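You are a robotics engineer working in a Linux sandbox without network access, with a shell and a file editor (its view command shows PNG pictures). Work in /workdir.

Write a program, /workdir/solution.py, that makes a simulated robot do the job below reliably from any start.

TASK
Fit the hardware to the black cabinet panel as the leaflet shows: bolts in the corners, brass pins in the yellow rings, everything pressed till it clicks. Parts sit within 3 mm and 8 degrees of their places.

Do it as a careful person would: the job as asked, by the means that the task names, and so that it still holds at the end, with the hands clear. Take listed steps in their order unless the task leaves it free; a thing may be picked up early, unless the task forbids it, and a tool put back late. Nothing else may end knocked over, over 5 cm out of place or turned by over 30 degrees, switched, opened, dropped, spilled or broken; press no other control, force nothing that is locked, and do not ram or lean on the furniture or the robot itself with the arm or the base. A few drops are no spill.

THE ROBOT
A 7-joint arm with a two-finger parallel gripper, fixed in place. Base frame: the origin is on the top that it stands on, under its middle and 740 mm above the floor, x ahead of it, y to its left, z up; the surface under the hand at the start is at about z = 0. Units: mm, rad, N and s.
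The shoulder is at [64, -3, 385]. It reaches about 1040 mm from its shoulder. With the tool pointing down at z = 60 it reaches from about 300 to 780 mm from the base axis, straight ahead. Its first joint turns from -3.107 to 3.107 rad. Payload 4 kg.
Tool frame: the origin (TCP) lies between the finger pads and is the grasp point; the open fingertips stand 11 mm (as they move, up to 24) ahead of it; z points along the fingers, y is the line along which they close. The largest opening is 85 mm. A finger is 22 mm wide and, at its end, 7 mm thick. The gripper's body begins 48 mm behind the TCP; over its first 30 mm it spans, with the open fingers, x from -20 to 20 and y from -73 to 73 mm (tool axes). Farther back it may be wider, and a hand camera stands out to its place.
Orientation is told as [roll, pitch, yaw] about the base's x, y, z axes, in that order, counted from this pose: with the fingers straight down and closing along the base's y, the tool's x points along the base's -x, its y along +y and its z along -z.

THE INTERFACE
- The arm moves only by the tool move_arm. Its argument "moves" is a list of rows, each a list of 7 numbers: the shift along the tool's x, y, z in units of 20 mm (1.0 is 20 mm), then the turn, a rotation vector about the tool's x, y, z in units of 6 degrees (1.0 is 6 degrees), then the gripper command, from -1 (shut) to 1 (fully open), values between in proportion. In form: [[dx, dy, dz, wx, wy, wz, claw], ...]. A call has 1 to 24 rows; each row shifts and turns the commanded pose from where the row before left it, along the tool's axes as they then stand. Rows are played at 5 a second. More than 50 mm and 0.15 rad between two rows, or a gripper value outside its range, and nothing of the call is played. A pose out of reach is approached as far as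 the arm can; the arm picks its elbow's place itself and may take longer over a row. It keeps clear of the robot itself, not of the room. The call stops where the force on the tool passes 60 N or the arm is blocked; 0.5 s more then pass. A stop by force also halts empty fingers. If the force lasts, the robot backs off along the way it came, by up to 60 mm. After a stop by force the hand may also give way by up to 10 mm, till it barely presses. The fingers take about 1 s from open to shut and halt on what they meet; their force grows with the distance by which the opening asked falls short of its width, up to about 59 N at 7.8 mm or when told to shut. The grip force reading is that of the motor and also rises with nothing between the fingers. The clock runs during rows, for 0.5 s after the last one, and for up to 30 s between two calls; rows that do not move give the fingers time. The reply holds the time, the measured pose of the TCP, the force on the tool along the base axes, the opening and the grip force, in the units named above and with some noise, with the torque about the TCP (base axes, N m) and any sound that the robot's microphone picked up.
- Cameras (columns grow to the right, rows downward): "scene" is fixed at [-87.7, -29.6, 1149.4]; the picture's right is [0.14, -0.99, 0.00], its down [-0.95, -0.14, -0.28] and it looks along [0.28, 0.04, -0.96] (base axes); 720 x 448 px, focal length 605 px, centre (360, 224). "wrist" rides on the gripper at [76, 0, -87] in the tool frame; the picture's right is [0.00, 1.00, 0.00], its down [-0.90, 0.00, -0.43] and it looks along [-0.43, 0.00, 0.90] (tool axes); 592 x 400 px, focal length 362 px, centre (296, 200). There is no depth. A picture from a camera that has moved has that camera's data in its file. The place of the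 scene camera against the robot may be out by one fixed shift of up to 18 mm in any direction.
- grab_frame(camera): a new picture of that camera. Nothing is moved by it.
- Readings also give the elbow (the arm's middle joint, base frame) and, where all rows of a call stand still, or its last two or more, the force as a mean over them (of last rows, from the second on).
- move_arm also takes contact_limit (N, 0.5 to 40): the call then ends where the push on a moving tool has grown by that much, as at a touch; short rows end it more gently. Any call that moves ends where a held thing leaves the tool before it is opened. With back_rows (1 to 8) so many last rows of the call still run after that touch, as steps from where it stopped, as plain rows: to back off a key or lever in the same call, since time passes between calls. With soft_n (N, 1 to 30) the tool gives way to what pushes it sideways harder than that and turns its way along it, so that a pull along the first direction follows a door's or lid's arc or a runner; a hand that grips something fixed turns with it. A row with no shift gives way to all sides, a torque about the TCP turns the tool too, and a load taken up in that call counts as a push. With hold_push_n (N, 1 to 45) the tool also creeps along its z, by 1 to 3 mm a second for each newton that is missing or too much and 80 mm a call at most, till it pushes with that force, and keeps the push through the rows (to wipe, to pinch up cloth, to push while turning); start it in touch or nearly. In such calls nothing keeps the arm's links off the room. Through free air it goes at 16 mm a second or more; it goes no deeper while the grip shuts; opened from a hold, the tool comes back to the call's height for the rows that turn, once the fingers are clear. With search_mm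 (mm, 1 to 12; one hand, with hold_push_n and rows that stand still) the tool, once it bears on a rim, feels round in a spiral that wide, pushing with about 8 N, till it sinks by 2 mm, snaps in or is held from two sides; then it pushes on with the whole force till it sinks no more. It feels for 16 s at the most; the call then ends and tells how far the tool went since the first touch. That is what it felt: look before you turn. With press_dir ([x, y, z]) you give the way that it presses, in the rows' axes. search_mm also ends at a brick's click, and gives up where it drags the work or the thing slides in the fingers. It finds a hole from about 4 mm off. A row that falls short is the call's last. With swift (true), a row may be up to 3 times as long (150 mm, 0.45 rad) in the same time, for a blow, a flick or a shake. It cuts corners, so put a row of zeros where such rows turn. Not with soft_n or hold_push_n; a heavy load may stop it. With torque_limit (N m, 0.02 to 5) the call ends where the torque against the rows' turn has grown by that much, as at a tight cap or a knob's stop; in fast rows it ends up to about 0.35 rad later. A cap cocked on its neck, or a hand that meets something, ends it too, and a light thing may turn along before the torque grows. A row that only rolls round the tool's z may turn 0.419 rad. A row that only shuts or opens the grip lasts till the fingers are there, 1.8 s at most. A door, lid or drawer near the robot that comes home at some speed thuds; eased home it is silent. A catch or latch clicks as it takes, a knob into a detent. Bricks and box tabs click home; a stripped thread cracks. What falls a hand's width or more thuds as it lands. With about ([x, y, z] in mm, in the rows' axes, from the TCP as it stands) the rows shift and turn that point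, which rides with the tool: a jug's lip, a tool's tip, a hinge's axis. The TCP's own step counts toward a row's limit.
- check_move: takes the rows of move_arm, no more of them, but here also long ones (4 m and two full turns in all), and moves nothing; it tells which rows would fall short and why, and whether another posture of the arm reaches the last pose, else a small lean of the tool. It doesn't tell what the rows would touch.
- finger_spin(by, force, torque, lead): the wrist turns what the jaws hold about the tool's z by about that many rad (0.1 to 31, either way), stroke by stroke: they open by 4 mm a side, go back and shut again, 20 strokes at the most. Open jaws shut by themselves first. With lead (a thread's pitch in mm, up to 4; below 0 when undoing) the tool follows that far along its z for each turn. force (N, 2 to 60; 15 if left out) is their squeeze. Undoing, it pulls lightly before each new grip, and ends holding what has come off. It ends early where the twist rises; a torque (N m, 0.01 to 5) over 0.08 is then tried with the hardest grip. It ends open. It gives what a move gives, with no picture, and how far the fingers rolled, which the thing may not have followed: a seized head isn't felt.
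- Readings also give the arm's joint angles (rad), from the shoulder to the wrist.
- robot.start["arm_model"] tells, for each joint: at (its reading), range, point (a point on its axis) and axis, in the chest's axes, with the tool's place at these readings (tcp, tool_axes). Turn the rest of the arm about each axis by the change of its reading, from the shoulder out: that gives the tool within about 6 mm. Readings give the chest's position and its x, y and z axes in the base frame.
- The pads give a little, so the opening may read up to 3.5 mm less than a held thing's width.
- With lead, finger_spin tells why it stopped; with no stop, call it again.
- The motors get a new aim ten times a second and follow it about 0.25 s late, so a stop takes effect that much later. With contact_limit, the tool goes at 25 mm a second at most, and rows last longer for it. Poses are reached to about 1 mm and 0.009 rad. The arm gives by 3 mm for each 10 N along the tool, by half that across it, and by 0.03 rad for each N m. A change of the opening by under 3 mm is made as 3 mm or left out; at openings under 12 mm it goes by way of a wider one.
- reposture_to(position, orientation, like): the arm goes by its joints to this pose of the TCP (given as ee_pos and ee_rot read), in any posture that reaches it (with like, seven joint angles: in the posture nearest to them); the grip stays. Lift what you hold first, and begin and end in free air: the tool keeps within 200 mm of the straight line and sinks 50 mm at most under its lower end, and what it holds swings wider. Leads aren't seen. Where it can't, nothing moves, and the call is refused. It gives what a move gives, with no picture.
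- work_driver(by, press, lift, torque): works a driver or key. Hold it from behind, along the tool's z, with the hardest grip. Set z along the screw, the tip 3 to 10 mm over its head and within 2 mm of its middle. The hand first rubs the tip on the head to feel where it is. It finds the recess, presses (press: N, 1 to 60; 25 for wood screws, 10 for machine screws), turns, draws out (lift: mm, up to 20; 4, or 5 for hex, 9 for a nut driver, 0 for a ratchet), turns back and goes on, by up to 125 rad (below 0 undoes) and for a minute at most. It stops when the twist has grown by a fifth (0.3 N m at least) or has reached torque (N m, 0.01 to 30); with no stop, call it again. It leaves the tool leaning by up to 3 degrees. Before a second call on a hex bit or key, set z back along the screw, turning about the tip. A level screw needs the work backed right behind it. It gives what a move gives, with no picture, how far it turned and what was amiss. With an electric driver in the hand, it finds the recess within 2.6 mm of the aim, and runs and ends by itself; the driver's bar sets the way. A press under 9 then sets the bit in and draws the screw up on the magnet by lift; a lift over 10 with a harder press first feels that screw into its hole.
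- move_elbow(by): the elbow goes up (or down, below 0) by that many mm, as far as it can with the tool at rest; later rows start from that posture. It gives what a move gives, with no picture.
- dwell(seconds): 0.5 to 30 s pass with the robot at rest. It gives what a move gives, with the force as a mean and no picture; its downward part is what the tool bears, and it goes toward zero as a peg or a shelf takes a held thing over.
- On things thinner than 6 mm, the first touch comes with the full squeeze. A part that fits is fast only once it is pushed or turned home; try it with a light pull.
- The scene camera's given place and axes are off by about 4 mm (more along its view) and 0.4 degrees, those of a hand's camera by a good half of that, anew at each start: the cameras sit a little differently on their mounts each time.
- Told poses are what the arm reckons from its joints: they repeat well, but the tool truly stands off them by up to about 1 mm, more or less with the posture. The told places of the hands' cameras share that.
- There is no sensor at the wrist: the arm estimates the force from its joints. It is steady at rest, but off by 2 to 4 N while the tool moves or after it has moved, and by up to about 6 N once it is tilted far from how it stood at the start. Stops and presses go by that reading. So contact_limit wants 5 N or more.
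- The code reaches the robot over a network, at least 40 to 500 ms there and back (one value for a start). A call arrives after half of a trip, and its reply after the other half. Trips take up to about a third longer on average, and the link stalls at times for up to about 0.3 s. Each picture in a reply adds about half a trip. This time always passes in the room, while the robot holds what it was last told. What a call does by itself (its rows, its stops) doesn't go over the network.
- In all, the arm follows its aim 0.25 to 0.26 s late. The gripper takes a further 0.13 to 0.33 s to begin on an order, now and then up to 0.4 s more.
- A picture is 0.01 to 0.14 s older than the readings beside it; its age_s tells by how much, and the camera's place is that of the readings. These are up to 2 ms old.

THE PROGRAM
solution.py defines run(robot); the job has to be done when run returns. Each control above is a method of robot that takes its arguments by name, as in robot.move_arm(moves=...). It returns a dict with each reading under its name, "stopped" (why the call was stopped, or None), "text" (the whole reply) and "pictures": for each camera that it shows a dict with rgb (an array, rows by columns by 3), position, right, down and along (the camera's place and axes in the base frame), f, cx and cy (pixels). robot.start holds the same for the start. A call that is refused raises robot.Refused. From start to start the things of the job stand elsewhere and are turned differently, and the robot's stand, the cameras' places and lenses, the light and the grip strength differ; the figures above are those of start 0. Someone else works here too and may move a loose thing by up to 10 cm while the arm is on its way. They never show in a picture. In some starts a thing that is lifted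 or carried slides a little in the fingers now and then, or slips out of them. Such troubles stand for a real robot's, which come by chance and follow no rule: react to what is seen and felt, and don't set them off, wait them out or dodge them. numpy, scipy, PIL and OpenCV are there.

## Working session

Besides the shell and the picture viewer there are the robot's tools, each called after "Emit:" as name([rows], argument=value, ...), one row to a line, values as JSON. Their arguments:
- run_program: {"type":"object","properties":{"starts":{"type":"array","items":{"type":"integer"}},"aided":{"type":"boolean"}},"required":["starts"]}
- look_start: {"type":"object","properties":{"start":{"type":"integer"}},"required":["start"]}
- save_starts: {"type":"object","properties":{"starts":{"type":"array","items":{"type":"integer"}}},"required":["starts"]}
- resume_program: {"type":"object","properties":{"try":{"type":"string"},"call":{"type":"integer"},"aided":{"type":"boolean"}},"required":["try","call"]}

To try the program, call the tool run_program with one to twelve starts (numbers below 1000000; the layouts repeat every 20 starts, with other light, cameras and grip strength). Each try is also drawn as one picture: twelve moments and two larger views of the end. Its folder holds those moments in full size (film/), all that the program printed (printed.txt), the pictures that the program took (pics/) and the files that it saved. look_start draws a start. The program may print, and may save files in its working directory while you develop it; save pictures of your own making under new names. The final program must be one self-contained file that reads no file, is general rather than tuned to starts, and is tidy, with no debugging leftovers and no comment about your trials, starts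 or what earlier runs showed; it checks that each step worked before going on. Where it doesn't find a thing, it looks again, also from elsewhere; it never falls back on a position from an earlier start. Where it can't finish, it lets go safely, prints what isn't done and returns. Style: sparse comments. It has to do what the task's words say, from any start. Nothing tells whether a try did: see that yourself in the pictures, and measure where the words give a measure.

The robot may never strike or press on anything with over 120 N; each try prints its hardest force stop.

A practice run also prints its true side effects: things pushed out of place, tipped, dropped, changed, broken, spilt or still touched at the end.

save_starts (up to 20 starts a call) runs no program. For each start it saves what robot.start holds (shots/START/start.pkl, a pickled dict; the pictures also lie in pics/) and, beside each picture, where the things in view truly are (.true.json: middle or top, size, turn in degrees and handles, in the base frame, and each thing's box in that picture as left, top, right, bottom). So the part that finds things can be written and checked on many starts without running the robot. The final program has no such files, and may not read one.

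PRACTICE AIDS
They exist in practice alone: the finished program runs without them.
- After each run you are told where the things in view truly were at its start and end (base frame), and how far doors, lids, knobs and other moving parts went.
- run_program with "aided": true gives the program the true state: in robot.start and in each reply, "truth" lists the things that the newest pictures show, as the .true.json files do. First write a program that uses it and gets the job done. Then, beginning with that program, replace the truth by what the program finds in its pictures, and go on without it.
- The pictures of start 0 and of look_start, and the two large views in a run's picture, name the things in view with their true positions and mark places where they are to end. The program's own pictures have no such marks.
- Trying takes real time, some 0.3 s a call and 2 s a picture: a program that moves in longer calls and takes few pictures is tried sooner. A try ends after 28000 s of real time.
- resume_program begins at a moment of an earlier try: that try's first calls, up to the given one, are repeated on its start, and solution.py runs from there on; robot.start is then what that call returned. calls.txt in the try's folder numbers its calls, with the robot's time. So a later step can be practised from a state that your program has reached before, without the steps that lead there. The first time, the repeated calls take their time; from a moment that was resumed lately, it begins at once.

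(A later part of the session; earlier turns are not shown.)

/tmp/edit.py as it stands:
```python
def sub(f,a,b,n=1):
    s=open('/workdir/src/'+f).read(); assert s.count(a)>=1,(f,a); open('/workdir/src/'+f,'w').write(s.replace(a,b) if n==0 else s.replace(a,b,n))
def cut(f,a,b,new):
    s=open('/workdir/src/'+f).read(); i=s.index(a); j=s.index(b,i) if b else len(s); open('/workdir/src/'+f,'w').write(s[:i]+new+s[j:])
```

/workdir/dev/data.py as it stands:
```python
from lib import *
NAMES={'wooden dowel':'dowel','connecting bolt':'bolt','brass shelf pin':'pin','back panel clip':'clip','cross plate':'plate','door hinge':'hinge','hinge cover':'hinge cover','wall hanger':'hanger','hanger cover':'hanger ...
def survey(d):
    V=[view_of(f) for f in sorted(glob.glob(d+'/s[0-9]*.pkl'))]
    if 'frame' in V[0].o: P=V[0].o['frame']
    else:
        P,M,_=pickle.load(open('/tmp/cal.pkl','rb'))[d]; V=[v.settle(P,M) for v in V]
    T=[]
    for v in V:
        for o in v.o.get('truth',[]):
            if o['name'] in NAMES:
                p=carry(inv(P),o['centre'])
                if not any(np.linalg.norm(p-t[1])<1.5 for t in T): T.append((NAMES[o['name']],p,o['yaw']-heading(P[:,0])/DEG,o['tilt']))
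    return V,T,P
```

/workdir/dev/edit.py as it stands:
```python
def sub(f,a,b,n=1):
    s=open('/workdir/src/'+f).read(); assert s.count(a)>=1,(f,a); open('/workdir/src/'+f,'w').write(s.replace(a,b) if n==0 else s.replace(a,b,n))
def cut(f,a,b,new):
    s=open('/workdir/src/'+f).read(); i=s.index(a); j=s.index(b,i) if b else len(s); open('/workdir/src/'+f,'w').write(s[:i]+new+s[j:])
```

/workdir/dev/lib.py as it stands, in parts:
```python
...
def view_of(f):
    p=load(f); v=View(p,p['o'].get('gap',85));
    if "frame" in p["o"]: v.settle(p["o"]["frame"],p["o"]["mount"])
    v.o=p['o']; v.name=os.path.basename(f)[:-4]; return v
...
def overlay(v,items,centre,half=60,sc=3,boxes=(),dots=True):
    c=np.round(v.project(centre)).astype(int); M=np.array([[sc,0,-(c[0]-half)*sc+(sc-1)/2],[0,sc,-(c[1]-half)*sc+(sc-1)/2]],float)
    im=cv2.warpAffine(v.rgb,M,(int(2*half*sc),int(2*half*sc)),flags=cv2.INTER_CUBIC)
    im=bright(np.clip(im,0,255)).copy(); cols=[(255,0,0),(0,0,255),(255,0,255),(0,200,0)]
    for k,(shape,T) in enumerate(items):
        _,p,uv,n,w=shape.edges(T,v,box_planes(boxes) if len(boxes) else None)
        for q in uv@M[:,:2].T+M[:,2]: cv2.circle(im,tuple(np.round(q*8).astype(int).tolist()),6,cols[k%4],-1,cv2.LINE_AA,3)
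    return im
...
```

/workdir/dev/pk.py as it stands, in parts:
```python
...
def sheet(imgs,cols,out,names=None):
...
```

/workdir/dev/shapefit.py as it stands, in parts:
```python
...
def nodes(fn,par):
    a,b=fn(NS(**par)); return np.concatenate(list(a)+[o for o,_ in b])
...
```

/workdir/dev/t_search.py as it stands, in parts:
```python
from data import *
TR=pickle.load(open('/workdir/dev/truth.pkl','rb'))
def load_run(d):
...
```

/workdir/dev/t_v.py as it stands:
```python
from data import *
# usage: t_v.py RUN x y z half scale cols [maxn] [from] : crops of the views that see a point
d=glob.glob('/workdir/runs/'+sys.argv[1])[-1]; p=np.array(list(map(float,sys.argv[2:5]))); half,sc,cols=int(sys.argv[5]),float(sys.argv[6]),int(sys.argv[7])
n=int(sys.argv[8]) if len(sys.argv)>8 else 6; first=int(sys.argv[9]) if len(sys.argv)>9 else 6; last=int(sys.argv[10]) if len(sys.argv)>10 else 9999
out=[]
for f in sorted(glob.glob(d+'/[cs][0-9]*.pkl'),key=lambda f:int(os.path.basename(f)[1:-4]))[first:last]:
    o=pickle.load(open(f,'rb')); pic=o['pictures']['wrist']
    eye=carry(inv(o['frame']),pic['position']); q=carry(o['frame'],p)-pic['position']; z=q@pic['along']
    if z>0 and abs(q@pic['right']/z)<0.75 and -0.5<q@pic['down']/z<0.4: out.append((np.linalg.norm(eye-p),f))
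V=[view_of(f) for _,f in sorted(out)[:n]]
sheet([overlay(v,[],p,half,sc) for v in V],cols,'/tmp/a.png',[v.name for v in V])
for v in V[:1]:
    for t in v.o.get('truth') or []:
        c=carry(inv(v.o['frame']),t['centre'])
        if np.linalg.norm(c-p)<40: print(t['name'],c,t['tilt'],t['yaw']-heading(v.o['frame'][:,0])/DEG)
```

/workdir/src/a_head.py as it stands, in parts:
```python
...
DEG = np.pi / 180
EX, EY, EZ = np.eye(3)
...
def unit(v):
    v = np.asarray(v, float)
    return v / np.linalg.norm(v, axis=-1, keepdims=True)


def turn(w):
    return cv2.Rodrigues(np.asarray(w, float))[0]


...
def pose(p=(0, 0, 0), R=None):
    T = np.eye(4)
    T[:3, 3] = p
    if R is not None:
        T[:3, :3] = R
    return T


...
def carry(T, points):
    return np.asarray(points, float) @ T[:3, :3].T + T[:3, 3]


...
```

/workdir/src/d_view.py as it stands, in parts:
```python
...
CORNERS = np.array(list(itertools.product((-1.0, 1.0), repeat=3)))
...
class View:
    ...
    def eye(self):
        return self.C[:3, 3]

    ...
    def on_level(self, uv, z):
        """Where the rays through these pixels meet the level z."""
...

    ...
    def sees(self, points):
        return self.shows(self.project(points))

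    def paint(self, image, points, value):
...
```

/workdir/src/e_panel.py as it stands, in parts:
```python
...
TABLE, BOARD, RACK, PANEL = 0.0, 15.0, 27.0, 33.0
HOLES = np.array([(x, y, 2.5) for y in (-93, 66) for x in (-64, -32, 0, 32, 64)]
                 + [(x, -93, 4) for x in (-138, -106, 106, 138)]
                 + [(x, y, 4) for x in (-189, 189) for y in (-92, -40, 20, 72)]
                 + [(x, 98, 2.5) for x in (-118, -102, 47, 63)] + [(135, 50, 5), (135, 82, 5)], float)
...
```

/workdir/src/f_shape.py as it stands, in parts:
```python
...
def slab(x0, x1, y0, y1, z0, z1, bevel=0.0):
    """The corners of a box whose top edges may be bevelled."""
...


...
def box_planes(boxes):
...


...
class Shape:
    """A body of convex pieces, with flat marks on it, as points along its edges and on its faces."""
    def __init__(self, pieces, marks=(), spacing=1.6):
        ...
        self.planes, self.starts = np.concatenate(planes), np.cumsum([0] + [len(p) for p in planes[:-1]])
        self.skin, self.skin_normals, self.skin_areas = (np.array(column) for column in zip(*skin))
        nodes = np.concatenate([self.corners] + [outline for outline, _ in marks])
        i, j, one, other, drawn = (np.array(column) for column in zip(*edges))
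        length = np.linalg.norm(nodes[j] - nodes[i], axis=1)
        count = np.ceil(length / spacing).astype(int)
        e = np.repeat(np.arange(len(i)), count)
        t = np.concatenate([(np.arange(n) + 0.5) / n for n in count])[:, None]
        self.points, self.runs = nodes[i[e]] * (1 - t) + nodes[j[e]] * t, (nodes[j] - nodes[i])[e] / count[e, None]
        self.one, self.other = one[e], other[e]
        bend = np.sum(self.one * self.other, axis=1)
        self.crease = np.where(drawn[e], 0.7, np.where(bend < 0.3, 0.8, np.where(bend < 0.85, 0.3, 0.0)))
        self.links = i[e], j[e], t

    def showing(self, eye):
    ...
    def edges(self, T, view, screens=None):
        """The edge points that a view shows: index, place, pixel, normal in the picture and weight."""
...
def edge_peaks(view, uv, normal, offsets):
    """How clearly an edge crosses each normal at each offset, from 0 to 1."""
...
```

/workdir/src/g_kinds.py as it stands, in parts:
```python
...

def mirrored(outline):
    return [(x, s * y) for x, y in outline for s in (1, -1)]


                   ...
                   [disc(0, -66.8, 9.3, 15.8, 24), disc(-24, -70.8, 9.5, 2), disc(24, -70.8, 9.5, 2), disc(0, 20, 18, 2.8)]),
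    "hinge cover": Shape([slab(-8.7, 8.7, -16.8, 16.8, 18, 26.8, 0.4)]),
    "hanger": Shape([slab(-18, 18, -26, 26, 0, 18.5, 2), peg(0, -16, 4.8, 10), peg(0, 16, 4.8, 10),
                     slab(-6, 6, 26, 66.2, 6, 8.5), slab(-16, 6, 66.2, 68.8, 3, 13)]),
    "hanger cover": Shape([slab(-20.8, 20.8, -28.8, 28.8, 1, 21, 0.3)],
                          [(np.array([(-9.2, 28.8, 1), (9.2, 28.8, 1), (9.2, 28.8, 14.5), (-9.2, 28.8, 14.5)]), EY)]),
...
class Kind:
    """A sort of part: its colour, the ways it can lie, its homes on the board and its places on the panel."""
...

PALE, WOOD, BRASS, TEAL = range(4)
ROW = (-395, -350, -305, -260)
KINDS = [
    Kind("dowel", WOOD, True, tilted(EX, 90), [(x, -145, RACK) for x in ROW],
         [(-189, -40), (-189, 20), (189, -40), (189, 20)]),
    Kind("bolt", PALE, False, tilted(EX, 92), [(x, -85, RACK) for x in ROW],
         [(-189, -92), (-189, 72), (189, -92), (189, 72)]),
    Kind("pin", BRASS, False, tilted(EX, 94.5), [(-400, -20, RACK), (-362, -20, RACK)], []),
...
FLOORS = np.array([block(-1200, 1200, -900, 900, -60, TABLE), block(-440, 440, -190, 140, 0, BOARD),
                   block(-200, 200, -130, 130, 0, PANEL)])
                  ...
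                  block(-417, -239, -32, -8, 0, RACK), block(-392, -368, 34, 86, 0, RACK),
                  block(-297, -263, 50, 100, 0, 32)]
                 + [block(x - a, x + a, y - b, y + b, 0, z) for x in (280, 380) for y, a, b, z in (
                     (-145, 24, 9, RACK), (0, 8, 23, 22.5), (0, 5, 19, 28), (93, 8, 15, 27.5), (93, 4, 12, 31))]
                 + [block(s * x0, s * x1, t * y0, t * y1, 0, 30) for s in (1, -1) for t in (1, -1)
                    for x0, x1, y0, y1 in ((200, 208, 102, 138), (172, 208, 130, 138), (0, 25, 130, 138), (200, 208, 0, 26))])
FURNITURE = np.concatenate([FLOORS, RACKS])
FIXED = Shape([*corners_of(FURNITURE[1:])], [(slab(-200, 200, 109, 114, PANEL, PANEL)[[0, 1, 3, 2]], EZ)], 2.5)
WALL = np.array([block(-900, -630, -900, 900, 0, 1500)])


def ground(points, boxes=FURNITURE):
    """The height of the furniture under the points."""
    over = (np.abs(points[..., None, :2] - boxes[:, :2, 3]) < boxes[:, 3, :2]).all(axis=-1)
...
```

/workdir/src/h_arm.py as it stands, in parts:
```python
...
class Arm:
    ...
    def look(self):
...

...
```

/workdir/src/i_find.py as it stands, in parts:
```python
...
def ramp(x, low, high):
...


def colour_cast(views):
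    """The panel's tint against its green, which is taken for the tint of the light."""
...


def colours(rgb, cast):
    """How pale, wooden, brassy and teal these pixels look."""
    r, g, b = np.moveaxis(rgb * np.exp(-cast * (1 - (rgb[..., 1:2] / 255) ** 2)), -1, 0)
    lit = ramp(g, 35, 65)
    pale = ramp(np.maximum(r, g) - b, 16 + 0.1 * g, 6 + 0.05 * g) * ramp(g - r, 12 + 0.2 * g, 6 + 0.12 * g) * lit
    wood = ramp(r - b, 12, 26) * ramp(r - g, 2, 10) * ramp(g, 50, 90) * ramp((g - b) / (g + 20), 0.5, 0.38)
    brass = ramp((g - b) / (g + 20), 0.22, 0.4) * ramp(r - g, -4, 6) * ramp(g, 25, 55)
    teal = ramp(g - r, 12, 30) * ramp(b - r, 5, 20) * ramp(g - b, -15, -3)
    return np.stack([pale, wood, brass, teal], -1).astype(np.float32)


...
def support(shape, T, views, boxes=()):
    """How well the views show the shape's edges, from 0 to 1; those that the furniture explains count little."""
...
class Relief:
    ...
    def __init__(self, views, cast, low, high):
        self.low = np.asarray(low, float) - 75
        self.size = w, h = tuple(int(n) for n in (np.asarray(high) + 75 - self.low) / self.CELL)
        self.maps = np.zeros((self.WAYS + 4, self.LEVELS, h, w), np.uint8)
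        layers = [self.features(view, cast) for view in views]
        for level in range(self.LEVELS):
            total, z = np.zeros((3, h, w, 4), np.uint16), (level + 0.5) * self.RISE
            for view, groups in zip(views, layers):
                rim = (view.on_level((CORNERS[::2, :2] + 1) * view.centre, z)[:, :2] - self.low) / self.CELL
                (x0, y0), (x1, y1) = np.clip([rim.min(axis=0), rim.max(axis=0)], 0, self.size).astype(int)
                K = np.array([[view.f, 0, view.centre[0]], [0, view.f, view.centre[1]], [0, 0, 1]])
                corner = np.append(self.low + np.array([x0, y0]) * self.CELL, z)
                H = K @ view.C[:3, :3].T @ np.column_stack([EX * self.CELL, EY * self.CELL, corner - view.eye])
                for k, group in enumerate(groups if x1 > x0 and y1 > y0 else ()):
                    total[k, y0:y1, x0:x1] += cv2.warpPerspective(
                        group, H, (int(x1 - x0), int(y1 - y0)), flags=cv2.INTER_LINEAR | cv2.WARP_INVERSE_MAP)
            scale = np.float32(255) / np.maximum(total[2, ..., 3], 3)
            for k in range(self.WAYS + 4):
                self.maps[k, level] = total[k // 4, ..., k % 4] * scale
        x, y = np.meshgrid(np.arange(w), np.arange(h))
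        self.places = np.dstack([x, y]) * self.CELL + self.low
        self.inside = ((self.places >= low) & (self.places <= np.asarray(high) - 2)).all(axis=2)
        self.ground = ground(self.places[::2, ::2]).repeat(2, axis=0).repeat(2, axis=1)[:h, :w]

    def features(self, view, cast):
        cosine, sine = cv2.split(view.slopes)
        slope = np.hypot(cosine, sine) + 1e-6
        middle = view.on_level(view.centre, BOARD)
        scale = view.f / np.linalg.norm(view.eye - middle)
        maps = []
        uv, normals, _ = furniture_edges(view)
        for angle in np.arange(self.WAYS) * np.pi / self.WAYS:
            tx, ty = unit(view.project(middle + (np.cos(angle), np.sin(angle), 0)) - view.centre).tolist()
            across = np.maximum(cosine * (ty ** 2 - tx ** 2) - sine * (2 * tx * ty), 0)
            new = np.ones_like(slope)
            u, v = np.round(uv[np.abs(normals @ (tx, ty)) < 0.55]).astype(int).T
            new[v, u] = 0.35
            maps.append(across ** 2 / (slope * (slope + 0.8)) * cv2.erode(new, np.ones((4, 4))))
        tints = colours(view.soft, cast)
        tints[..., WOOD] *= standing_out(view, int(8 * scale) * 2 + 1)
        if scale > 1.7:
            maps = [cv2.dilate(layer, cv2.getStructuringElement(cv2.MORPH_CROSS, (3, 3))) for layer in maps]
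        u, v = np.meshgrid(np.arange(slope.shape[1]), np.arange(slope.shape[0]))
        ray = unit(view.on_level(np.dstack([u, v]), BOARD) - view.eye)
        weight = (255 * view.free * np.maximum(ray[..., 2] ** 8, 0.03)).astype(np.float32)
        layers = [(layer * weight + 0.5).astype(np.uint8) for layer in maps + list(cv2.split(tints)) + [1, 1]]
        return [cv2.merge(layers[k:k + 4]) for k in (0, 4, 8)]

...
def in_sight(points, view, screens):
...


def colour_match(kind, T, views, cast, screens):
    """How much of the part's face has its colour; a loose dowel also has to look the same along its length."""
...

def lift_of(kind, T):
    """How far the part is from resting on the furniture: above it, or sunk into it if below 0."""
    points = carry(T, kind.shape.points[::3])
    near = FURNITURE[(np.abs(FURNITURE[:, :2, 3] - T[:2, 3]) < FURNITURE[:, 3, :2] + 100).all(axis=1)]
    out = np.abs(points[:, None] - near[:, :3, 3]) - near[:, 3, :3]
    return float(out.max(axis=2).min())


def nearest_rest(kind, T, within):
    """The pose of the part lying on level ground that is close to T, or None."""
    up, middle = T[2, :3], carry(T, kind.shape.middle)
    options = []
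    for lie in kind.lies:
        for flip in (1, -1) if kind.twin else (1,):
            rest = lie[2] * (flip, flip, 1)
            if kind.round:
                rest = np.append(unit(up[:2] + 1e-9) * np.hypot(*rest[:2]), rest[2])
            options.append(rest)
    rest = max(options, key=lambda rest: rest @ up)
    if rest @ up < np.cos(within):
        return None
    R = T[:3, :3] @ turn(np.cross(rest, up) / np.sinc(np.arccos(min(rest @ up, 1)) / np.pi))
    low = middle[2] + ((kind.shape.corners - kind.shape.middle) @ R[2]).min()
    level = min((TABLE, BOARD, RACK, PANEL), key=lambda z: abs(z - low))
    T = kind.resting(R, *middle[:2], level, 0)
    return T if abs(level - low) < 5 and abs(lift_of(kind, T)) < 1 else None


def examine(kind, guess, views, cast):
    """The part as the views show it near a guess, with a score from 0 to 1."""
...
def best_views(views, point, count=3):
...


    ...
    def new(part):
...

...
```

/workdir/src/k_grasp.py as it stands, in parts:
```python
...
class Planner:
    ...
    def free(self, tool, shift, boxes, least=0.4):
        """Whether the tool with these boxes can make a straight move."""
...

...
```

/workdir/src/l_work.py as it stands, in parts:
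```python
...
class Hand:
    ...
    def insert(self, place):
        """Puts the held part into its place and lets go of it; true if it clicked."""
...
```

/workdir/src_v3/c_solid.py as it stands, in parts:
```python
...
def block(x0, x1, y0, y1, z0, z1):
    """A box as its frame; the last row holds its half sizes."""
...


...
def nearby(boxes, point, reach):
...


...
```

```bash
cd /workdir; python dev/t_v.py 023_start262 -69 -15 38 50 3.7 4 4 686 692; cp /tmp/a.png /tmp/b.png;  python dev/t_v.py 024_start282 -271 116 29 92 2 4 4 168 300; python -c "
from PIL import Image
a,b=Image.open('/tmp/b.png'),Image.open('/tmp/a.png'); c=Image.new('RGB',(max(a.width,b.width),a.height+b.height)); c.paste(a,(0,0)); c.paste(b,(0,a.height)); c.save('/tmp/a.png')"; cat dev/shapefit.py | head -40
```

```text
hinge cover [-68.86 -14.64  56.09] 179 209.94808209769636
from lib import *
def ring(x,y,z,r): return (turned(x,y,(z,r),sides=12),EZ)
def rect(x0,x1,y0,y1,z): return (np.array([(x0,y0,z),(x1,y0,z),(x1,y1,z),(x0,y1,z)],float),EZ)
def rounded(hx,hy,r): return [(sx*(hx-r+r*np.cos(a)),sy*(hy-r+r*np.sin(a))) for sx in(1,-1) for sy in(1,-1) for a in np.arange(5)*np.pi/8]
def peg(x,y,r,d): return turned(x,y,(-d,r-1),(-d+1,r),(0,r))
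MOD={
'dowel':(dict(r=4,top=18,c=1),lambda p:([turned(0,0,(-12,p.r-p.c),(-12+p.c,p.r),(p.top-p.c,p.r),(p.top,p.r-p.c))],[])),
'bolt':(dict(rc=5,hc=1.5,r=3.7,hs=25,rn=2,hn=28.5,rh=3.6,top=34.5),lambda p:([peg(0,0,4,10),turned(0,0,(0,p.rc),(p.hc,p.rc)),turned(0,0,(p.hc,p.r),(p.hs,p.r)),turned(0,0,(p.hs,p.rn),(p.hn,p.rn)),turned(0,0,(p.hn,p.rn+.3),(p.hn+1.5,p.rh),(p.top-1,p.rh),(p.top,p.rh-1))],[])),
'pin':(dict(rp=2.5,d=9,rc=5,hc=1.5,r=4,top=14),lambda p:([peg(0,0,p.rp,p.d),turned(0,0,(0,p.rc),(p.hc,p.rc)),turned(0,0,(p.hc,p.r),(p.top-1,p.r),(p.top,p.r-1))],[])),
'clip':(dict(hx=14,hy=7,top=16,rp=2.5,d=9,a=2,b=10,c=4.5),lambda p:([slab(-p.hx,p.hx,-p.hy,p.hy,0,p.top),peg(-8,0,p.rp,p.d),peg(8,0,p.rp,p.d)],[rect(p.a,p.b,-p.c,p.c,p.top),rect(-p.b,-p.a,-p.c,p.c,p.top)])),
'plate':(dict(hx=25,hy=9,r=5,t=3,rx=5.5,ry=20,top=10.5,b=1.5,rp=4,d=10,sx=16,sr=3.5),lambda p:([prism(rounded(p.hx,p.hy,p.r),0,p.t),slab(-p.rx,p.rx,-p.ry,p.ry,0,p.top,p.b),peg(-16,0,p.rp,p.d),peg(16,0,p.rp,p.d)],[ring(p.sx,0,p.t+.5,p.sr),ring(-p.sx,0,p.t+.5,p.sr)])),
'cover':(dict(hx=9,hy=17,top=9,b=0.8),lambda p:([slab(-p.hx,p.hx,-p.hy,p.hy,0,p.top,p.b)],[])),
'hcover':(dict(hx=21,hy=29,top=20,b=0.8),lambda p:([slab(-p.hx,p.hx,-p.hy,p.hy,0,p.top,p.b)],[])),
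'hanger':(dict(hx=18,y0=-26,y1=26,top=17.5,b=1.5,rp=5,d=11,ax=6,az0=7,az1=10,ay=66,kx0=-6,kx1=18,ky=69,kz0=3,kz1=14),lambda p:([slab(-p.hx,p.hx,p.y0,p.y1,0,p.top,p.b),peg(0,-16,p.rp,p.d),peg(0,16,p.rp,p.d),slab(-p.ax,p.ax,p.y1,p.ay,p.az0,p.az1),slab(p.kx0,p.kx1,p.ay,p.ky,p.kz0,p.kz1)],[])),
'hinge':(dict(hx=9,y0=-24,y1=26,z0=3,top=18,bx=4.5,by=13,byc=0,bt=21.5,bb=1.2,nx=8.5,ny=-36,nz=17,ny2=-52,nz2=11,nb=8,nb2=3,cy=-66,cr=17.5,cz0=-3,cz1=8,ci=15.5,wx=30,wy0=-75,wy1=-58,wz=8,hx2=23.5,hy2=-66,sy=20,lx=6,ly=-66,lz=9),lambda p:([slab(-p.hx,p.hx,p.y0,p.y1,p.z0,p.top),slab(-p.bx,p.bx,p.byc-p.by,p.byc+p.by,p.top,p.bt,p.bb),
   np.array([(s*p.nx,y,z) for s in(1,-1) for y,z in[(p.y0,p.top),(p.ny,p.nz),(p.ny2,p.nz2),(p.ny2,p.nb2),(p.y0,p.nb)]]),turned(0,p.cy,(p.cz0,p.cr),(p.cz1,p.cr),sides=24)]+[prism([(s*x,y) for x,y in[(16,p.wy0),(p.wx-3.5,p.wy0+1),(p.wx-1,p.wy0+2.3),(p.wx,p.wy0+5),(p.wx,p.wy1-5),(p.wx-1,p.wy1-2.3),(p.wx-3.5,p.wy1-1),(16,p.wy1)]],p.wz-1.5,p.wz) for s in(1,-1)]+[slab(-p.lx,p.lx,p.ly,p.ny2,p.lz-3,p.lz)],
   [(turned(0,p.cy,(p.cz1,p.ci),sides=24),EZ),ring(p.hx2,p.hy2,p.wz,2),ring(-p.hx2,p.hy2,p.wz,2),ring(0,p.sy,p.top,2.8)])),
}
from types import SimpleNamespace as NS
def nodes(fn,par):
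    a,b=fn(NS(**par)); return np.concatenate(list(a)+[o for o,_ in b])
def shapefit(kind,sets,par=None,fixed=(),rounds=(3,2,1.3,0.8,0.8),prior=3.0):
    par=dict(MOD[kind][0],**(par or {})); fn=MOD[kind][1]; keys=[k for k in par if k not in fixed]; p0=dict(par)
    Ts=[s[1] for s in sets]
    for spread in rounds:
        shape=Shape(*fn(NS(**par))); N0=nodes(fn,par); dN=np.stack([(nodes(fn,dict(par,**{k:par[k]+.01}))-N0)/.01 for k in keys],-1)
        i,j,t=shape.links; dP=dN[i]*(1-t[...,None])+dN[j]*t[...,None]
        offsets=np.arange(-20,21)/2; rows=[]; n=len(keys)+6*len(sets); trust=np.eye(n)/prior**2
        for m,((V,_,tr,boxes),T) in enumerate(zip(sets,Ts)):
            o=len(keys)+6*m; trust[o:o+6,o:o+6]=tr
            for v in V:
                k,p,uv,normal,weight=shape.edges(T,v,box_planes(boxes) if len(boxes) else None)
                if not len(k): continue
                g=np.column_stack([normal*v.f,-np.sum(normal*(uv-v.centre),1)])@v.C[:3,:3].T/((p-v.eye)@v.C[:3,2])[:,None]
                J=np.zeros((len(k),n)); J[:,:len(keys)]=np.einsum('ni,nik->nk',g@T[:3,:3],dP[k]); J[:,o:o+6]=np.hstack([g,np.cross(p-T[:3,3],g)])
                rows.append((J,edge_peaks(v,uv,normal,offsets),weight))
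        J,peaks,weight=(np.concatenate(c) for c in zip(*rows)); step=np.zeros(n); st=np.zeros(n); st[:len(keys)]=[par[k]-p0[k] for k in keys]
        for _ in range(10):
            pull=peaks*np.exp(-.5*((offsets-(J@step)[:,None])/spread)**2); mass=pull.sum(1)+1e-9; w=weight*mass/(mass+.6)/(4*spread**2)
            step=np.linalg.solve((J.T*w)@J+trust,(J.T*w)@(pull@offsets/mass)-trust@st)
```

View /tmp/a.png

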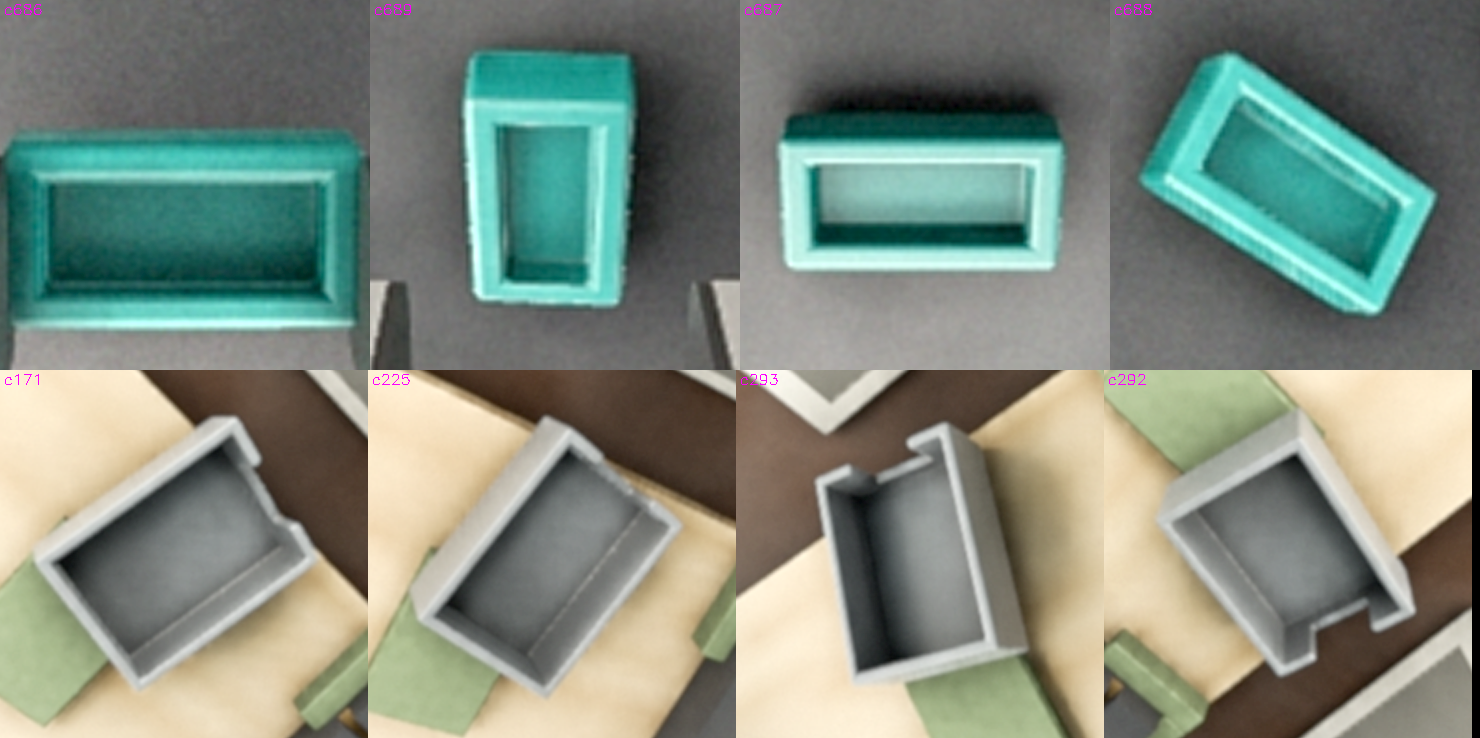

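```bash
cd /workdir; cp -r src src_v4; cat > /tmp/e.py <<'E'
import sys; sys.path.insert(0,'/workdir/dev')
from edit import *
sub('f_shape.py','''        self.points, self.runs = nodes[i[e]] * (1 - t) + nodes[j[e]] * t, (nodes[j] - nodes[i])[e] / count[e, None]
        self.one, self.other = one[e], other[e]
        bend = np.sum(self.one * self.other, axis=1)
        self.crease = np.where(drawn[e], 0.7, np.where(bend < 0.3, 0.8, np.where(bend < 0.85, 0.3, 0.0)))
        self.links = i[e], j[e], t
''','''        points, bend = nodes[i[e]] * (1 - t) + nodes[j[e]] * t, np.sum(one * other, axis=1)[e]
        left, right, over = (self.contains(points + 0.1 * (a * one[e] + b * other[e])) for a, b in ((1, -1), (-1, 1), (1, 1)))
        seam = (bend < 0.3) & (left != right) & ~over
        e, bend, self.points = e[~seam], bend[~seam], points[~seam]
        self.runs, self.one, self.other = (nodes[j] - nodes[i])[e] / count[e, None], one[e], other[e]
        self.crease = np.where(drawn[e], 0.7, np.where(bend < 0.3, 0.8, np.where(bend < 0.85, 0.3, 0.0)))

    def contains(self, points):
        return (np.maximum.reduceat(self.planes[:, :3] @ points.T + self.planes[:, 3:], self.starts) < 0).any(axis=0)
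''')
cut('g_kinds.py','''    "hinge cover": Shape(''','''    "hanger": Shape''','''    "hinge cover": Shape(cap(8.7, 16.8, 3.2, 18, 22.6, 26.8) + [slab(-5.5, 5.5, 13.6, 16.8, 18, 22.6)]),
''')
cut('g_kinds.py','''    "hanger cover": Shape(''','''}

''','''    "hanger cover": Shape(cap(20.8, 28.8, 2.5, 1, 18.6, 21) + [slab(-9.2, 9.2, 26.3, 28.8, 14.5, 18.6)]
                          + [slab(s * 9.2, s * 18.3, 26.3, 28.8, 1, 18.6) for s in (1, -1)]),
''')
sub('g_kinds.py','''def mirrored(outline):''','''def cap(x, y, wall, foot, ceiling, top):
    """The pieces of a hollow cover but for its wall toward +y."""
    return [slab(-x, x, -y, y, ceiling, top), slab(wall - x, x - wall, -y, wall - y, foot, ceiling),
            slab(-x, wall - x, -y, y, foot, ceiling), slab(x - wall, x, -y, y, foot, ceiling)]


def mirrored(outline):''')
sub('g_kinds.py','PALE, WOOD, BRASS, TEAL = range(4)','PALE, WOOD, BRASS, TEAL, METAL = range(5)')
for k in ('bolt','plate','hinge'): sub('g_kinds.py',f'Kind("{k}", PALE',f'Kind("{k}", METAL')
sub('i_find.py','''"""How pale, wooden, brassy and teal these pixels look."""''','''"""How pale, wooden, brassy, teal and like bare metal these pixels look; metal may mirror the table."""''')
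sub('i_find.py','''    return np.stack([pale, wood, brass, teal], -1).astype(np.float32)''','''    metal = np.maximum(pale, 0.5 * lit * ramp(g - r, 4 + 0.05 * g, 0.01 * g))
    return np.stack([pale, wood, brass, teal, metal], -1).astype(np.float32)''')
sub('i_find.py','np.zeros((self.WAYS + 4, self.LEVELS','np.zeros((self.WAYS + 5, self.LEVELS')
sub('i_find.py','for k in range(self.WAYS + 4):','for k in range(self.WAYS + 5):')
sub('i_find.py','list(cv2.split(tints)) + [1, 1]]','list(cv2.split(tints)) + [1]]')
E
python /tmp/e.py; grep -n links src/*.py | head; cat > dev/t_p.py <<'E'
from data import *
K={k.name:k for k in KINDS}
I=[]
for run,ns,name,p in (('023_start262',(687,688),'hinge cover',(-69,-15,38)),('024_start282',(292,293),'hanger cover',(-271,116,29))):
    d=glob.glob('/workdir/runs/'+run)[-1]
    cast=colour_cast([view_of(f'{d}/c{n:03d}.pkl') for n in range(0,6)]); V=[view_of(f'{d}/c{n:03d}.pkl') for n in ns]; kind=K[name]; out=[]
    for yaw in np.arange(24)*15*DEG:
      for tilt in (0,180):
        r=turn(EZ*yaw)@turn(EY*tilt*DEG); out.append(examine(kind,pose(p-r@kind.shape.middle,r),V,cast))
    for up in (1,-1):
        e=max([e for e in out if e.T[2,2]*up>0],key=lambda e:e.score); print('%.2f'%e.score,e.middle,'%.0f'%(np.arccos(e.T[2,2])/DEG),'sup %.2f col %.2f lift %.1f'%(support(kind.shape,e.T,V),colour_match(kind,e.T,V,cast,FURNITURE),lift_of(kind,e.T)))
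    I+=[overlay(v,[(kind.shape,e.T)],e.middle,*((50,3.7) if name=='hinge cover' else (92,2))) for v in V]
sheet(I,4,'/tmp/a.png')
E
python dev/t_p.py
```

```text
src/d_view.py:47:        links = [block(-w, w, s * y, s * (y + thick), tip - back, tip - front) for s in (1, -1)
src/d_view.py:49:        for box in corners_of(np.array(links)):
0.86 [-69.85 -14.9   37.62] 0 sup 0.88 col 0.97 lift 0.2
0.62 [-69.85 -14.86  37.73] 179 sup 0.79 col 0.95 lift 0.2
0.15 [-272.46  114.94   29.21] 7 sup 0.67 col 0.61 lift -9.7
0.14 [-270.23  115.12   30.91] 161 sup 0.21 col 0.70 lift -1.6
```

View /tmp/a.png

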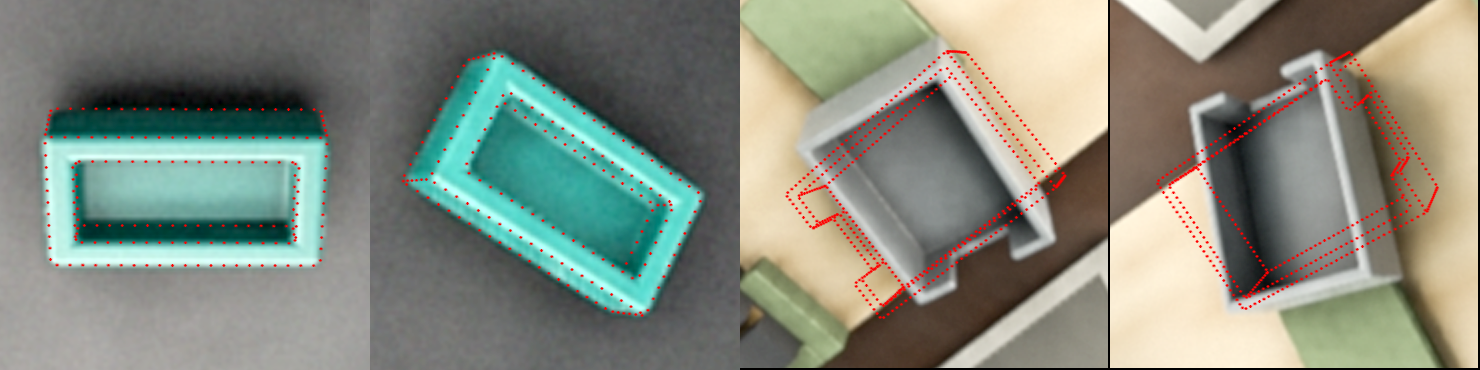

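```bash
cd /workdir; cat > dev/t_p2.py <<'E'
from data import *
d=glob.glob('/workdir/runs/024_start282')[-1]
V=[view_of(f'{d}/c{n:03d}.pkl') for n in (168,169,170,171,224,225,292,293)]
for h in (16,17,18,19,20,21,22,24,28,32):
    s=Shape([slab(-297,-263,50,100,15,h)]); print(h,'%.2f'%np.mean([(edge_peaks(v,*s.edges(np.eye(4),v)[2:4],np.arange(-7,8)/2)[:,6:9].max(axis=1)).mean() for v in V]),end=' | ')
s=Shape([slab(-297,-263,50,100,15,20)])
sheet([overlay(v,[(s,np.eye(4))],np.array([-280,75,20.]),70,2.6) for v in V[:4]],4,'/tmp/a.png')
E
python dev/t_p2.py
```

```text
16 0.26 | 17 0.28 | 18 0.32 | 19 0.38 | 20 0.46 | 21 0.46 | 22 0.42 | 24 0.28 | 28 0.25 | 32 0.22 | 
```

View /tmp/a.png

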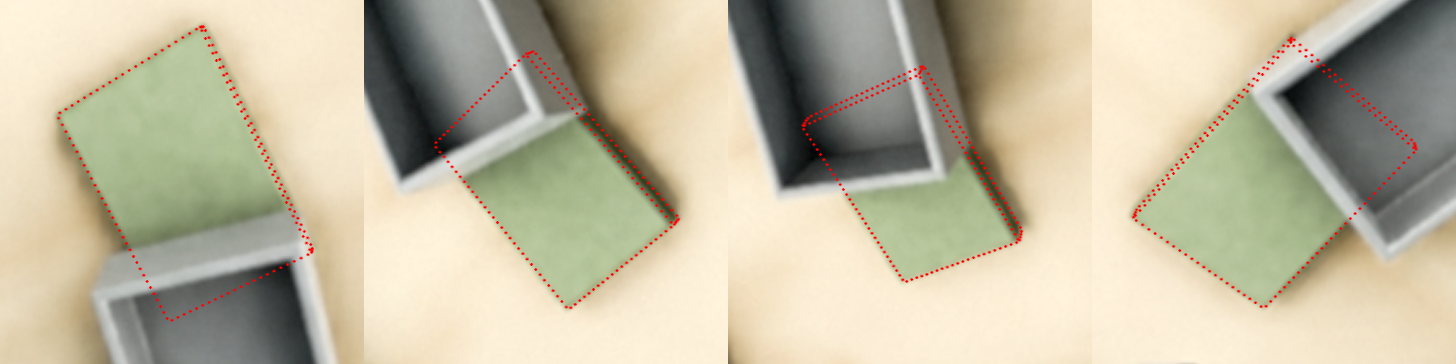

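```bash
cd /workdir; sed -i 's/block(-297, -263, 50, 100, 0, 32)/block(-297, -263, 50, 100, 0, 21)/' src/g_kinds.py; cat > dev/t_p2.py <<'E'
from data import *
d=glob.glob('/workdir/runs/024_start282')[-1]
V=[view_of(f'{d}/c{n:03d}.pkl') for n in range(172,190)]+[view_of(f'{d}/c{n:03d}.pkl') for n in range(228,262)]
I=[]
for p in ((280,-145,25),(280,0,25),(280,93,25),(380,0,25),(-330,-110,25),(-340,20,25),(190,-120,25),(0,-135,25)):
    p=np.array(p,float); S=[v for v in V if v.sees(p+CORNERS*25).all() and 0.75<unit(v.eye-p)[2]<0.93]
    v=min(S,key=lambda v:np.linalg.norm(v.eye-p)); big=p[0]<-300
    I.append(overlay(v,[(FIXED,np.eye(4))],p,*((110,1.7) if big else (55,3.4))))
sheet(I,4,'/tmp/a.png')
E
python dev/t_p2.py
```

```text
Traceback (most recent call last):
  File "/workdir/dev/t_p2.py", line 7, in <module>
    v=min(S,key=lambda v:np.linalg.norm(v.eye-p)); big=p[0]<-300
ValueError: min() iterable argument is empty
```

View /tmp/a.png

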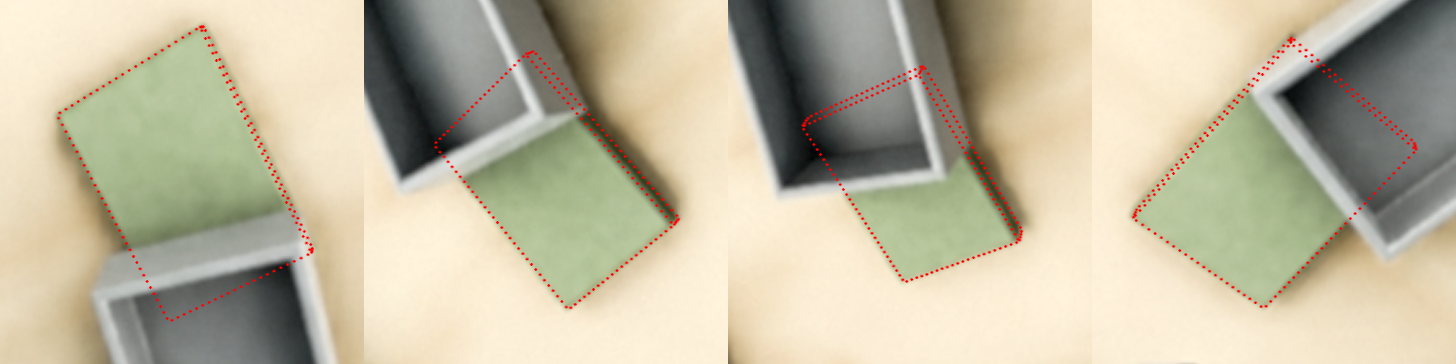

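```bash
cd /workdir; sed -i 's/S=\[v for v in V if v.sees(p+CORNERS\*25).all() and 0.75<unit(v.eye-p)\[2\]<0.93\]/S=[v for v in V if v.sees(p+CORNERS*15).all()]/; s/key=lambda v:np.linalg.norm(v.eye-p)); big/key=lambda v:np.linalg.norm(v.eye-p)+1500*abs(unit(v.eye-p)[2]-0.85)); big/' dev/t_p2.py; python dev/t_p2.py
```

```text
(no output)
```

View /tmp/a.png

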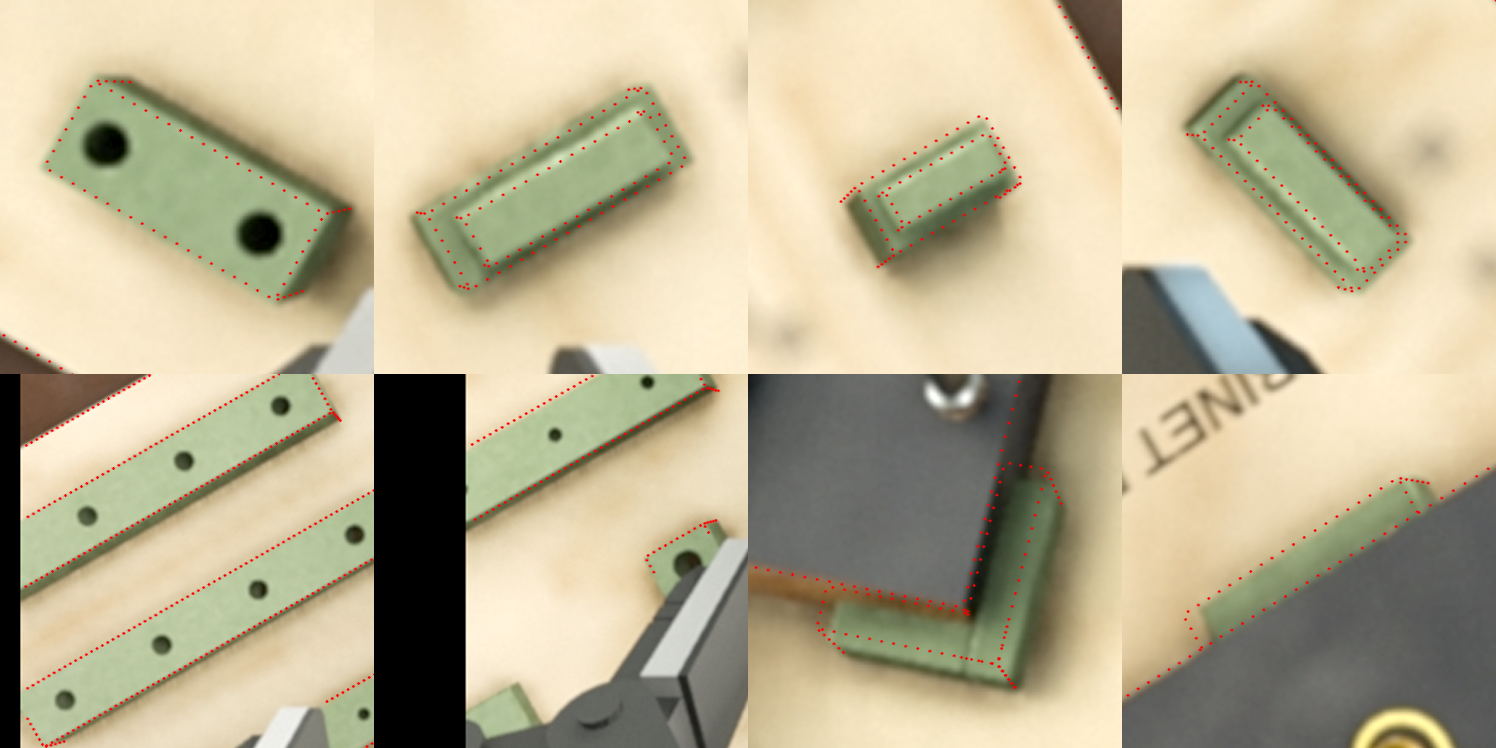

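```bash
cd /workdir; cat > dev/t_p2.py <<'E'
from data import *
V=[]
for run in ('024_start282','024_start287'):
    d=glob.glob('/workdir/runs/'+run)[-1]
    V+=[view_of(f'{d}/c{n:03d}.pkl') for n in list(range(1,24))]
scr=box_planes(FLOORS[2:])
def sc(boxes):
    s=Shape([slab(*b) for b in boxes],spacing=2); t=c=0
    for v in V:
        _,_,uv,n,w=s.edges(np.eye(4),v,scr)
        if len(uv): t+=w@(edge_peaks(v,uv,n,np.arange(-7,8)/2)*np.exp(-.5*(np.arange(-7,8)/2/.8)**2)).max(axis=1); c+=w.sum()
    return t/c
def mk(name,p):
    if name=='corner': return [(s*x0,s*x1,t*y0,t*y1,15,p['h']) for s in(1,-1) for t in (1,-1) for x0,x1,y0,y1 in((200.5,200+p['t'],p['a'],130+p['t']),(p['b'],200.5,130.5,130+p['t']))]
    if name=='front': return [(-p['a'],p['a'],t*130.5,t*(130+p['t']),15,p['h']) for t in (1,-1)]
    return [(t*200.5,t*(200+p['t']),-p['a'],p['a'],15,p['h']) for t in (1,-1)]
for name,p in (('corner',dict(h=27,t=8,a=102,b=172)),('front',dict(h=27,t=8,a=25)),('side',dict(h=27,t=8,a=25))):
    for _ in range(2):
        for k in p: p[k]=max([p[k]+e for e in (-3,-2,-1,-.5,0,.5,1,2,3)],key=lambda x:sc(mk(name,dict(p,**{k:x}))))
    print(name,p,'%.2f'%sc(mk(name,p)))
E
python dev/t_p2.py
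```

```text
corner {'h': 25.5, 't': 9.0, 'a': 102.5, 'b': 173} 0.59
front {'h': 24.5, 't': 9, 'a': 24.5} 0.47
side {'h': 25, 't': 9.0, 'a': 25} 0.65
```

```bash
cd /workdir; cat > /tmp/e.py <<'E'
import sys; sys.path.insert(0,'/workdir/dev')
from edit import *
cut('g_kinds.py','''                 + [block(s * x0, s * x1''','FURNITURE =','''                 + [block(s * x0, s * x1, t * y0, t * y1, 0, 25) for s in (1, -1) for t in (1, -1)
                    for x0, x1, y0, y1 in ((200, 209, 102, 130), (173, 209, 130, 139), (0, 25, 130, 139), (200, 209, 0, 25))])
''')
sub('g_kinds.py','''WALL = np.array([block(-900, -630, -900, 900, 0, 1500)])
''','''WALL = np.array([block(-900, -630, -900, 900, 0, 1500)])
# The holes in the panel and in the racks, as x, y and radius.
BORES = np.array([*HOLES, *[(*carry(home, piece.mean(axis=0))[:2], np.ptp(piece[:, 0]) / 2) for kind in KINDS
                            for home in kind.homes for piece in kind.shape.pieces if piece[:, 2].min() < -8]])
''')
cut('i_find.py','def lift_of','def nearest_rest','''def clutter(shape, T, views, screens):
    """The share of a plain shape's faces on which the views show edges that it does not have."""
    slopes = []
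    for view in views:
        faces = np.zeros(view.free.shape, np.uint8)
        for piece in shape.pieces:
            view.paint(faces, carry(T, piece), 1)
        for u, v in np.round(shape.edges(T, view)[2]).astype(int).tolist():
            cv2.circle(faces, (u, v), 4, 0, -1)
        v, u = np.nonzero(faces & view.free)
        top = carry(T, shape.corners)[:, 2].max()
        shown = in_sight(view.on_level(np.column_stack([u, v]), top), view, screens)
        slopes.extend(np.hypot(*view.slopes[v[shown], u[shown]].T))
    return float(np.mean(np.array(slopes or [0]) > 1))


def lift_of(kind, T):
    """How far the part is from resting on the furniture: above it, or sunk into it if below 0."""
    points = carry(T, kind.shape.points[::3])
    near = FURNITURE[(np.abs(FURNITURE[:, :2, 3] - T[:2, 3]) < FURNITURE[:, 3, :2] + 100).all(axis=1)]
    out = (np.abs(points[:, None] - near[:, :3, 3]) - near[:, 3, :3]).max(axis=2).min(axis=1)
    in_bore = (BORES[:, 2] - np.linalg.norm(points[:, None, :2] - BORES[:, :2], axis=2)).max(axis=1)
    return float(np.maximum(out, np.minimum(in_bore, 0) - np.maximum(BOARD - points[:, 2], 0)).min())


''')
E
python /tmp/e.py; cat > dev/t_p.py <<'E'
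from data import *
K={k.name:k for k in KINDS}
print(BORES[len(HOLES):].round(1).tolist())
for run,ns,name,p in (('023_start262',(687,688),'hinge cover',(-69,-15,38)),('024_start282',(292,293),'hanger cover',(-271,116,29)),('024_start282',(161,162),'hanger cover',(-280,75,25.5)),('024_start282',(190,191),'hanger cover',(135,66,48)),('024_start282',(6,7,8,19,20,21,22),'hinge cover',(280,93,32)),('024_start282',(164,165,166,167),'hanger cover',(-271,116,29))):
    d=glob.glob('/workdir/runs/'+run)[-1]
    cast=colour_cast([view_of(f'{d}/c{n:03d}.pkl') for n in range(0,6)]); V=best_views([view_of(f'{d}/c{n:03d}.pkl') for n in ns],np.array(p)); kind=K[name]; out=[]
    for yaw in np.arange(24)*15*DEG:
      for tilt in (0,180):
        r=turn(EZ*yaw)@turn(EY*tilt*DEG); out.append(examine(kind,pose(p-r@kind.shape.middle,r),V,cast))
    for up in (1,-1):
        e=max([e for e in out if e.T[2,2]*up>0],key=lambda e:e.score); t=time.time(); c=clutter(kind.shape,e.T,V,nearby(FURNITURE,e.middle,80)); print(name,len(V),'%.2f'%e.score,e.middle,'%.0f'%(np.arccos(e.T[2,2])/DEG),'sup %.2f col %.2f lift %.1f clutter %.2f %.3fs'%(support(kind.shape,e.T,V),colour_match(kind,e.T,V,cast,FURNITURE),lift_of(kind,e.T),c,time.time()-t))
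E
python dev/t_p.py
```

```text
[[-395.0, -145.0, 3.8], [-350.0, -145.0, 3.8], [-305.0, -145.0, 3.8], [-260.0, -145.0, 3.8], [-395.0, -85.0, 3.8], [-350.0, -85.0, 3.8], [-305.0, -85.0, 3.8], [-260.0, -85.0, 3.8], [-400.0, -20.0, 2.3], [-362.0, -20.0, 2.3], [-323.0, -20.0, 2.3], [-307.0, -20.0, 2.3], [-266.0, -20.0, 2.3], [-250.0, -20.0, 2.3], [264.0, -145.0, 3.7], [296.0, -145.0, 3.7], [364.0, -145.0, 3.7], [396.0, -145.0, 3.7], [-380.0, 44.0, 4.7], [-380.0, 76.0, 4.7]]
hinge cover 2 0.86 [-69.85 -14.9   37.62] 0 sup 0.88 col 0.97 lift 0.2 clutter 0.65 0.006s
hinge cover 2 0.62 [-69.85 -14.86  37.73] 179 sup 0.79 col 0.95 lift 0.2 clutter 0.34 0.005s
hanger cover 2 0.52 [-272.51  114.77   29.34] 8 sup 0.67 col 0.60 lift 0.1 clutter 0.45 0.015s
hanger cover 2 0.45 [-272.54  114.88   29.2 ] 172 sup 0.69 col 0.66 lift 0.6 clutter 0.29 0.012s
hanger cover 2 0.72 [-280.09   75.37   25.32] 0 sup 0.73 col 0.99 lift 0.2 clutter 0.00 0.013s
hanger cover 2 0.29 [-280.1    75.41   25.41] 180 sup 0.36 col 0.97 lift 0.3 clutter 0.01 0.011s
hanger cover 2 0.39 [135.07  68.84  50.15] 9 sup 0.41 col 0.92 lift 2.1 clutter 0.17 0.014s
hanger cover 2 0.21 [136.1  66.7  47.6] 172 sup 0.27 col 0.97 lift 0.3 clutter 0.11 0.013s
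hinge cover 3 0.52 [280.24  92.88  31.17] 6 sup 0.52 col 1.00 lift -1.5 clutter 0.06 0.008s
hinge cover 3 0.23 [280.25  92.88  30.94] 176 sup 0.29 col 1.00 lift 0.4 clutter 0.05 0.008s
hanger cover 1 0.48 [-267.1   112.81   34.85] 10 sup 0.73 col 0.56 lift 2.6 clutter 0.49 0.008s
hanger cover 1 0.42 [-272.8   115.19   28.19] 174 sup 0.62 col 0.72 lift -1.1 clutter 0.38 0.007s
```

```bash
cd /workdir; sed -i 's/return float(np.mean(np.array(slopes or \[0\]) > 1))/return np.array([np.mean(np.array(slopes or [0]) > x) for x in (2,4,8,16)])/' src/i_find.py; sed -i "s/clutter %.2f %.3fs'/clutter %s %.3fs'/" dev/t_p.py; python dev/t_p.py | tail -12 | cut -c1-20,45-150
```

```text
hinge cover 2 0.86 [sup 0.88 col 0.97 lift 0.2 clutter [0.51 0.4  0.32 0.22] 0.006s
hinge cover 2 0.62 [9 sup 0.79 col 0.95 lift 0.2 clutter [0.1 0.  0.  0. ] 0.005s
hanger cover 2 0.52 ] 8 sup 0.67 col 0.60 lift 0.1 clutter [0.3  0.19 0.14 0.11] 0.017s
hanger cover 2 0.45 ] 172 sup 0.69 col 0.66 lift 0.6 clutter [0.11 0.01 0.   0.  ] 0.013s
hanger cover 2 0.72 ] 0 sup 0.73 col 0.99 lift 0.2 clutter [0. 0. 0. 0.] 0.013s
hanger cover 2 0.29 ] 180 sup 0.36 col 0.97 lift 0.3 clutter [0. 0. 0. 0.] 0.011s
hanger cover 2 0.39  sup 0.41 col 0.92 lift 2.1 clutter [0.14 0.12 0.1  0.09] 0.015s
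hanger cover 2 0.21 sup 0.27 col 0.97 lift 0.3 clutter [0.1  0.09 0.08 0.07] 0.013s
hinge cover 3 0.52 [sup 0.52 col 1.00 lift -1.5 clutter [0.03 0.01 0.   0.  ] 0.008s
hinge cover 3 0.23 [6 sup 0.29 col 1.00 lift 0.4 clutter [0.04 0.01 0.   0.  ] 0.007s
hanger cover 1 0.48 ] 10 sup 0.73 col 0.56 lift 2.6 clutter [0.34 0.13 0.09 0.05] 0.007s
hanger cover 1 0.42 ] 174 sup 0.62 col 0.72 lift -1.1 clutter [0.23 0.01 0.   0.  ] 0.007s
```

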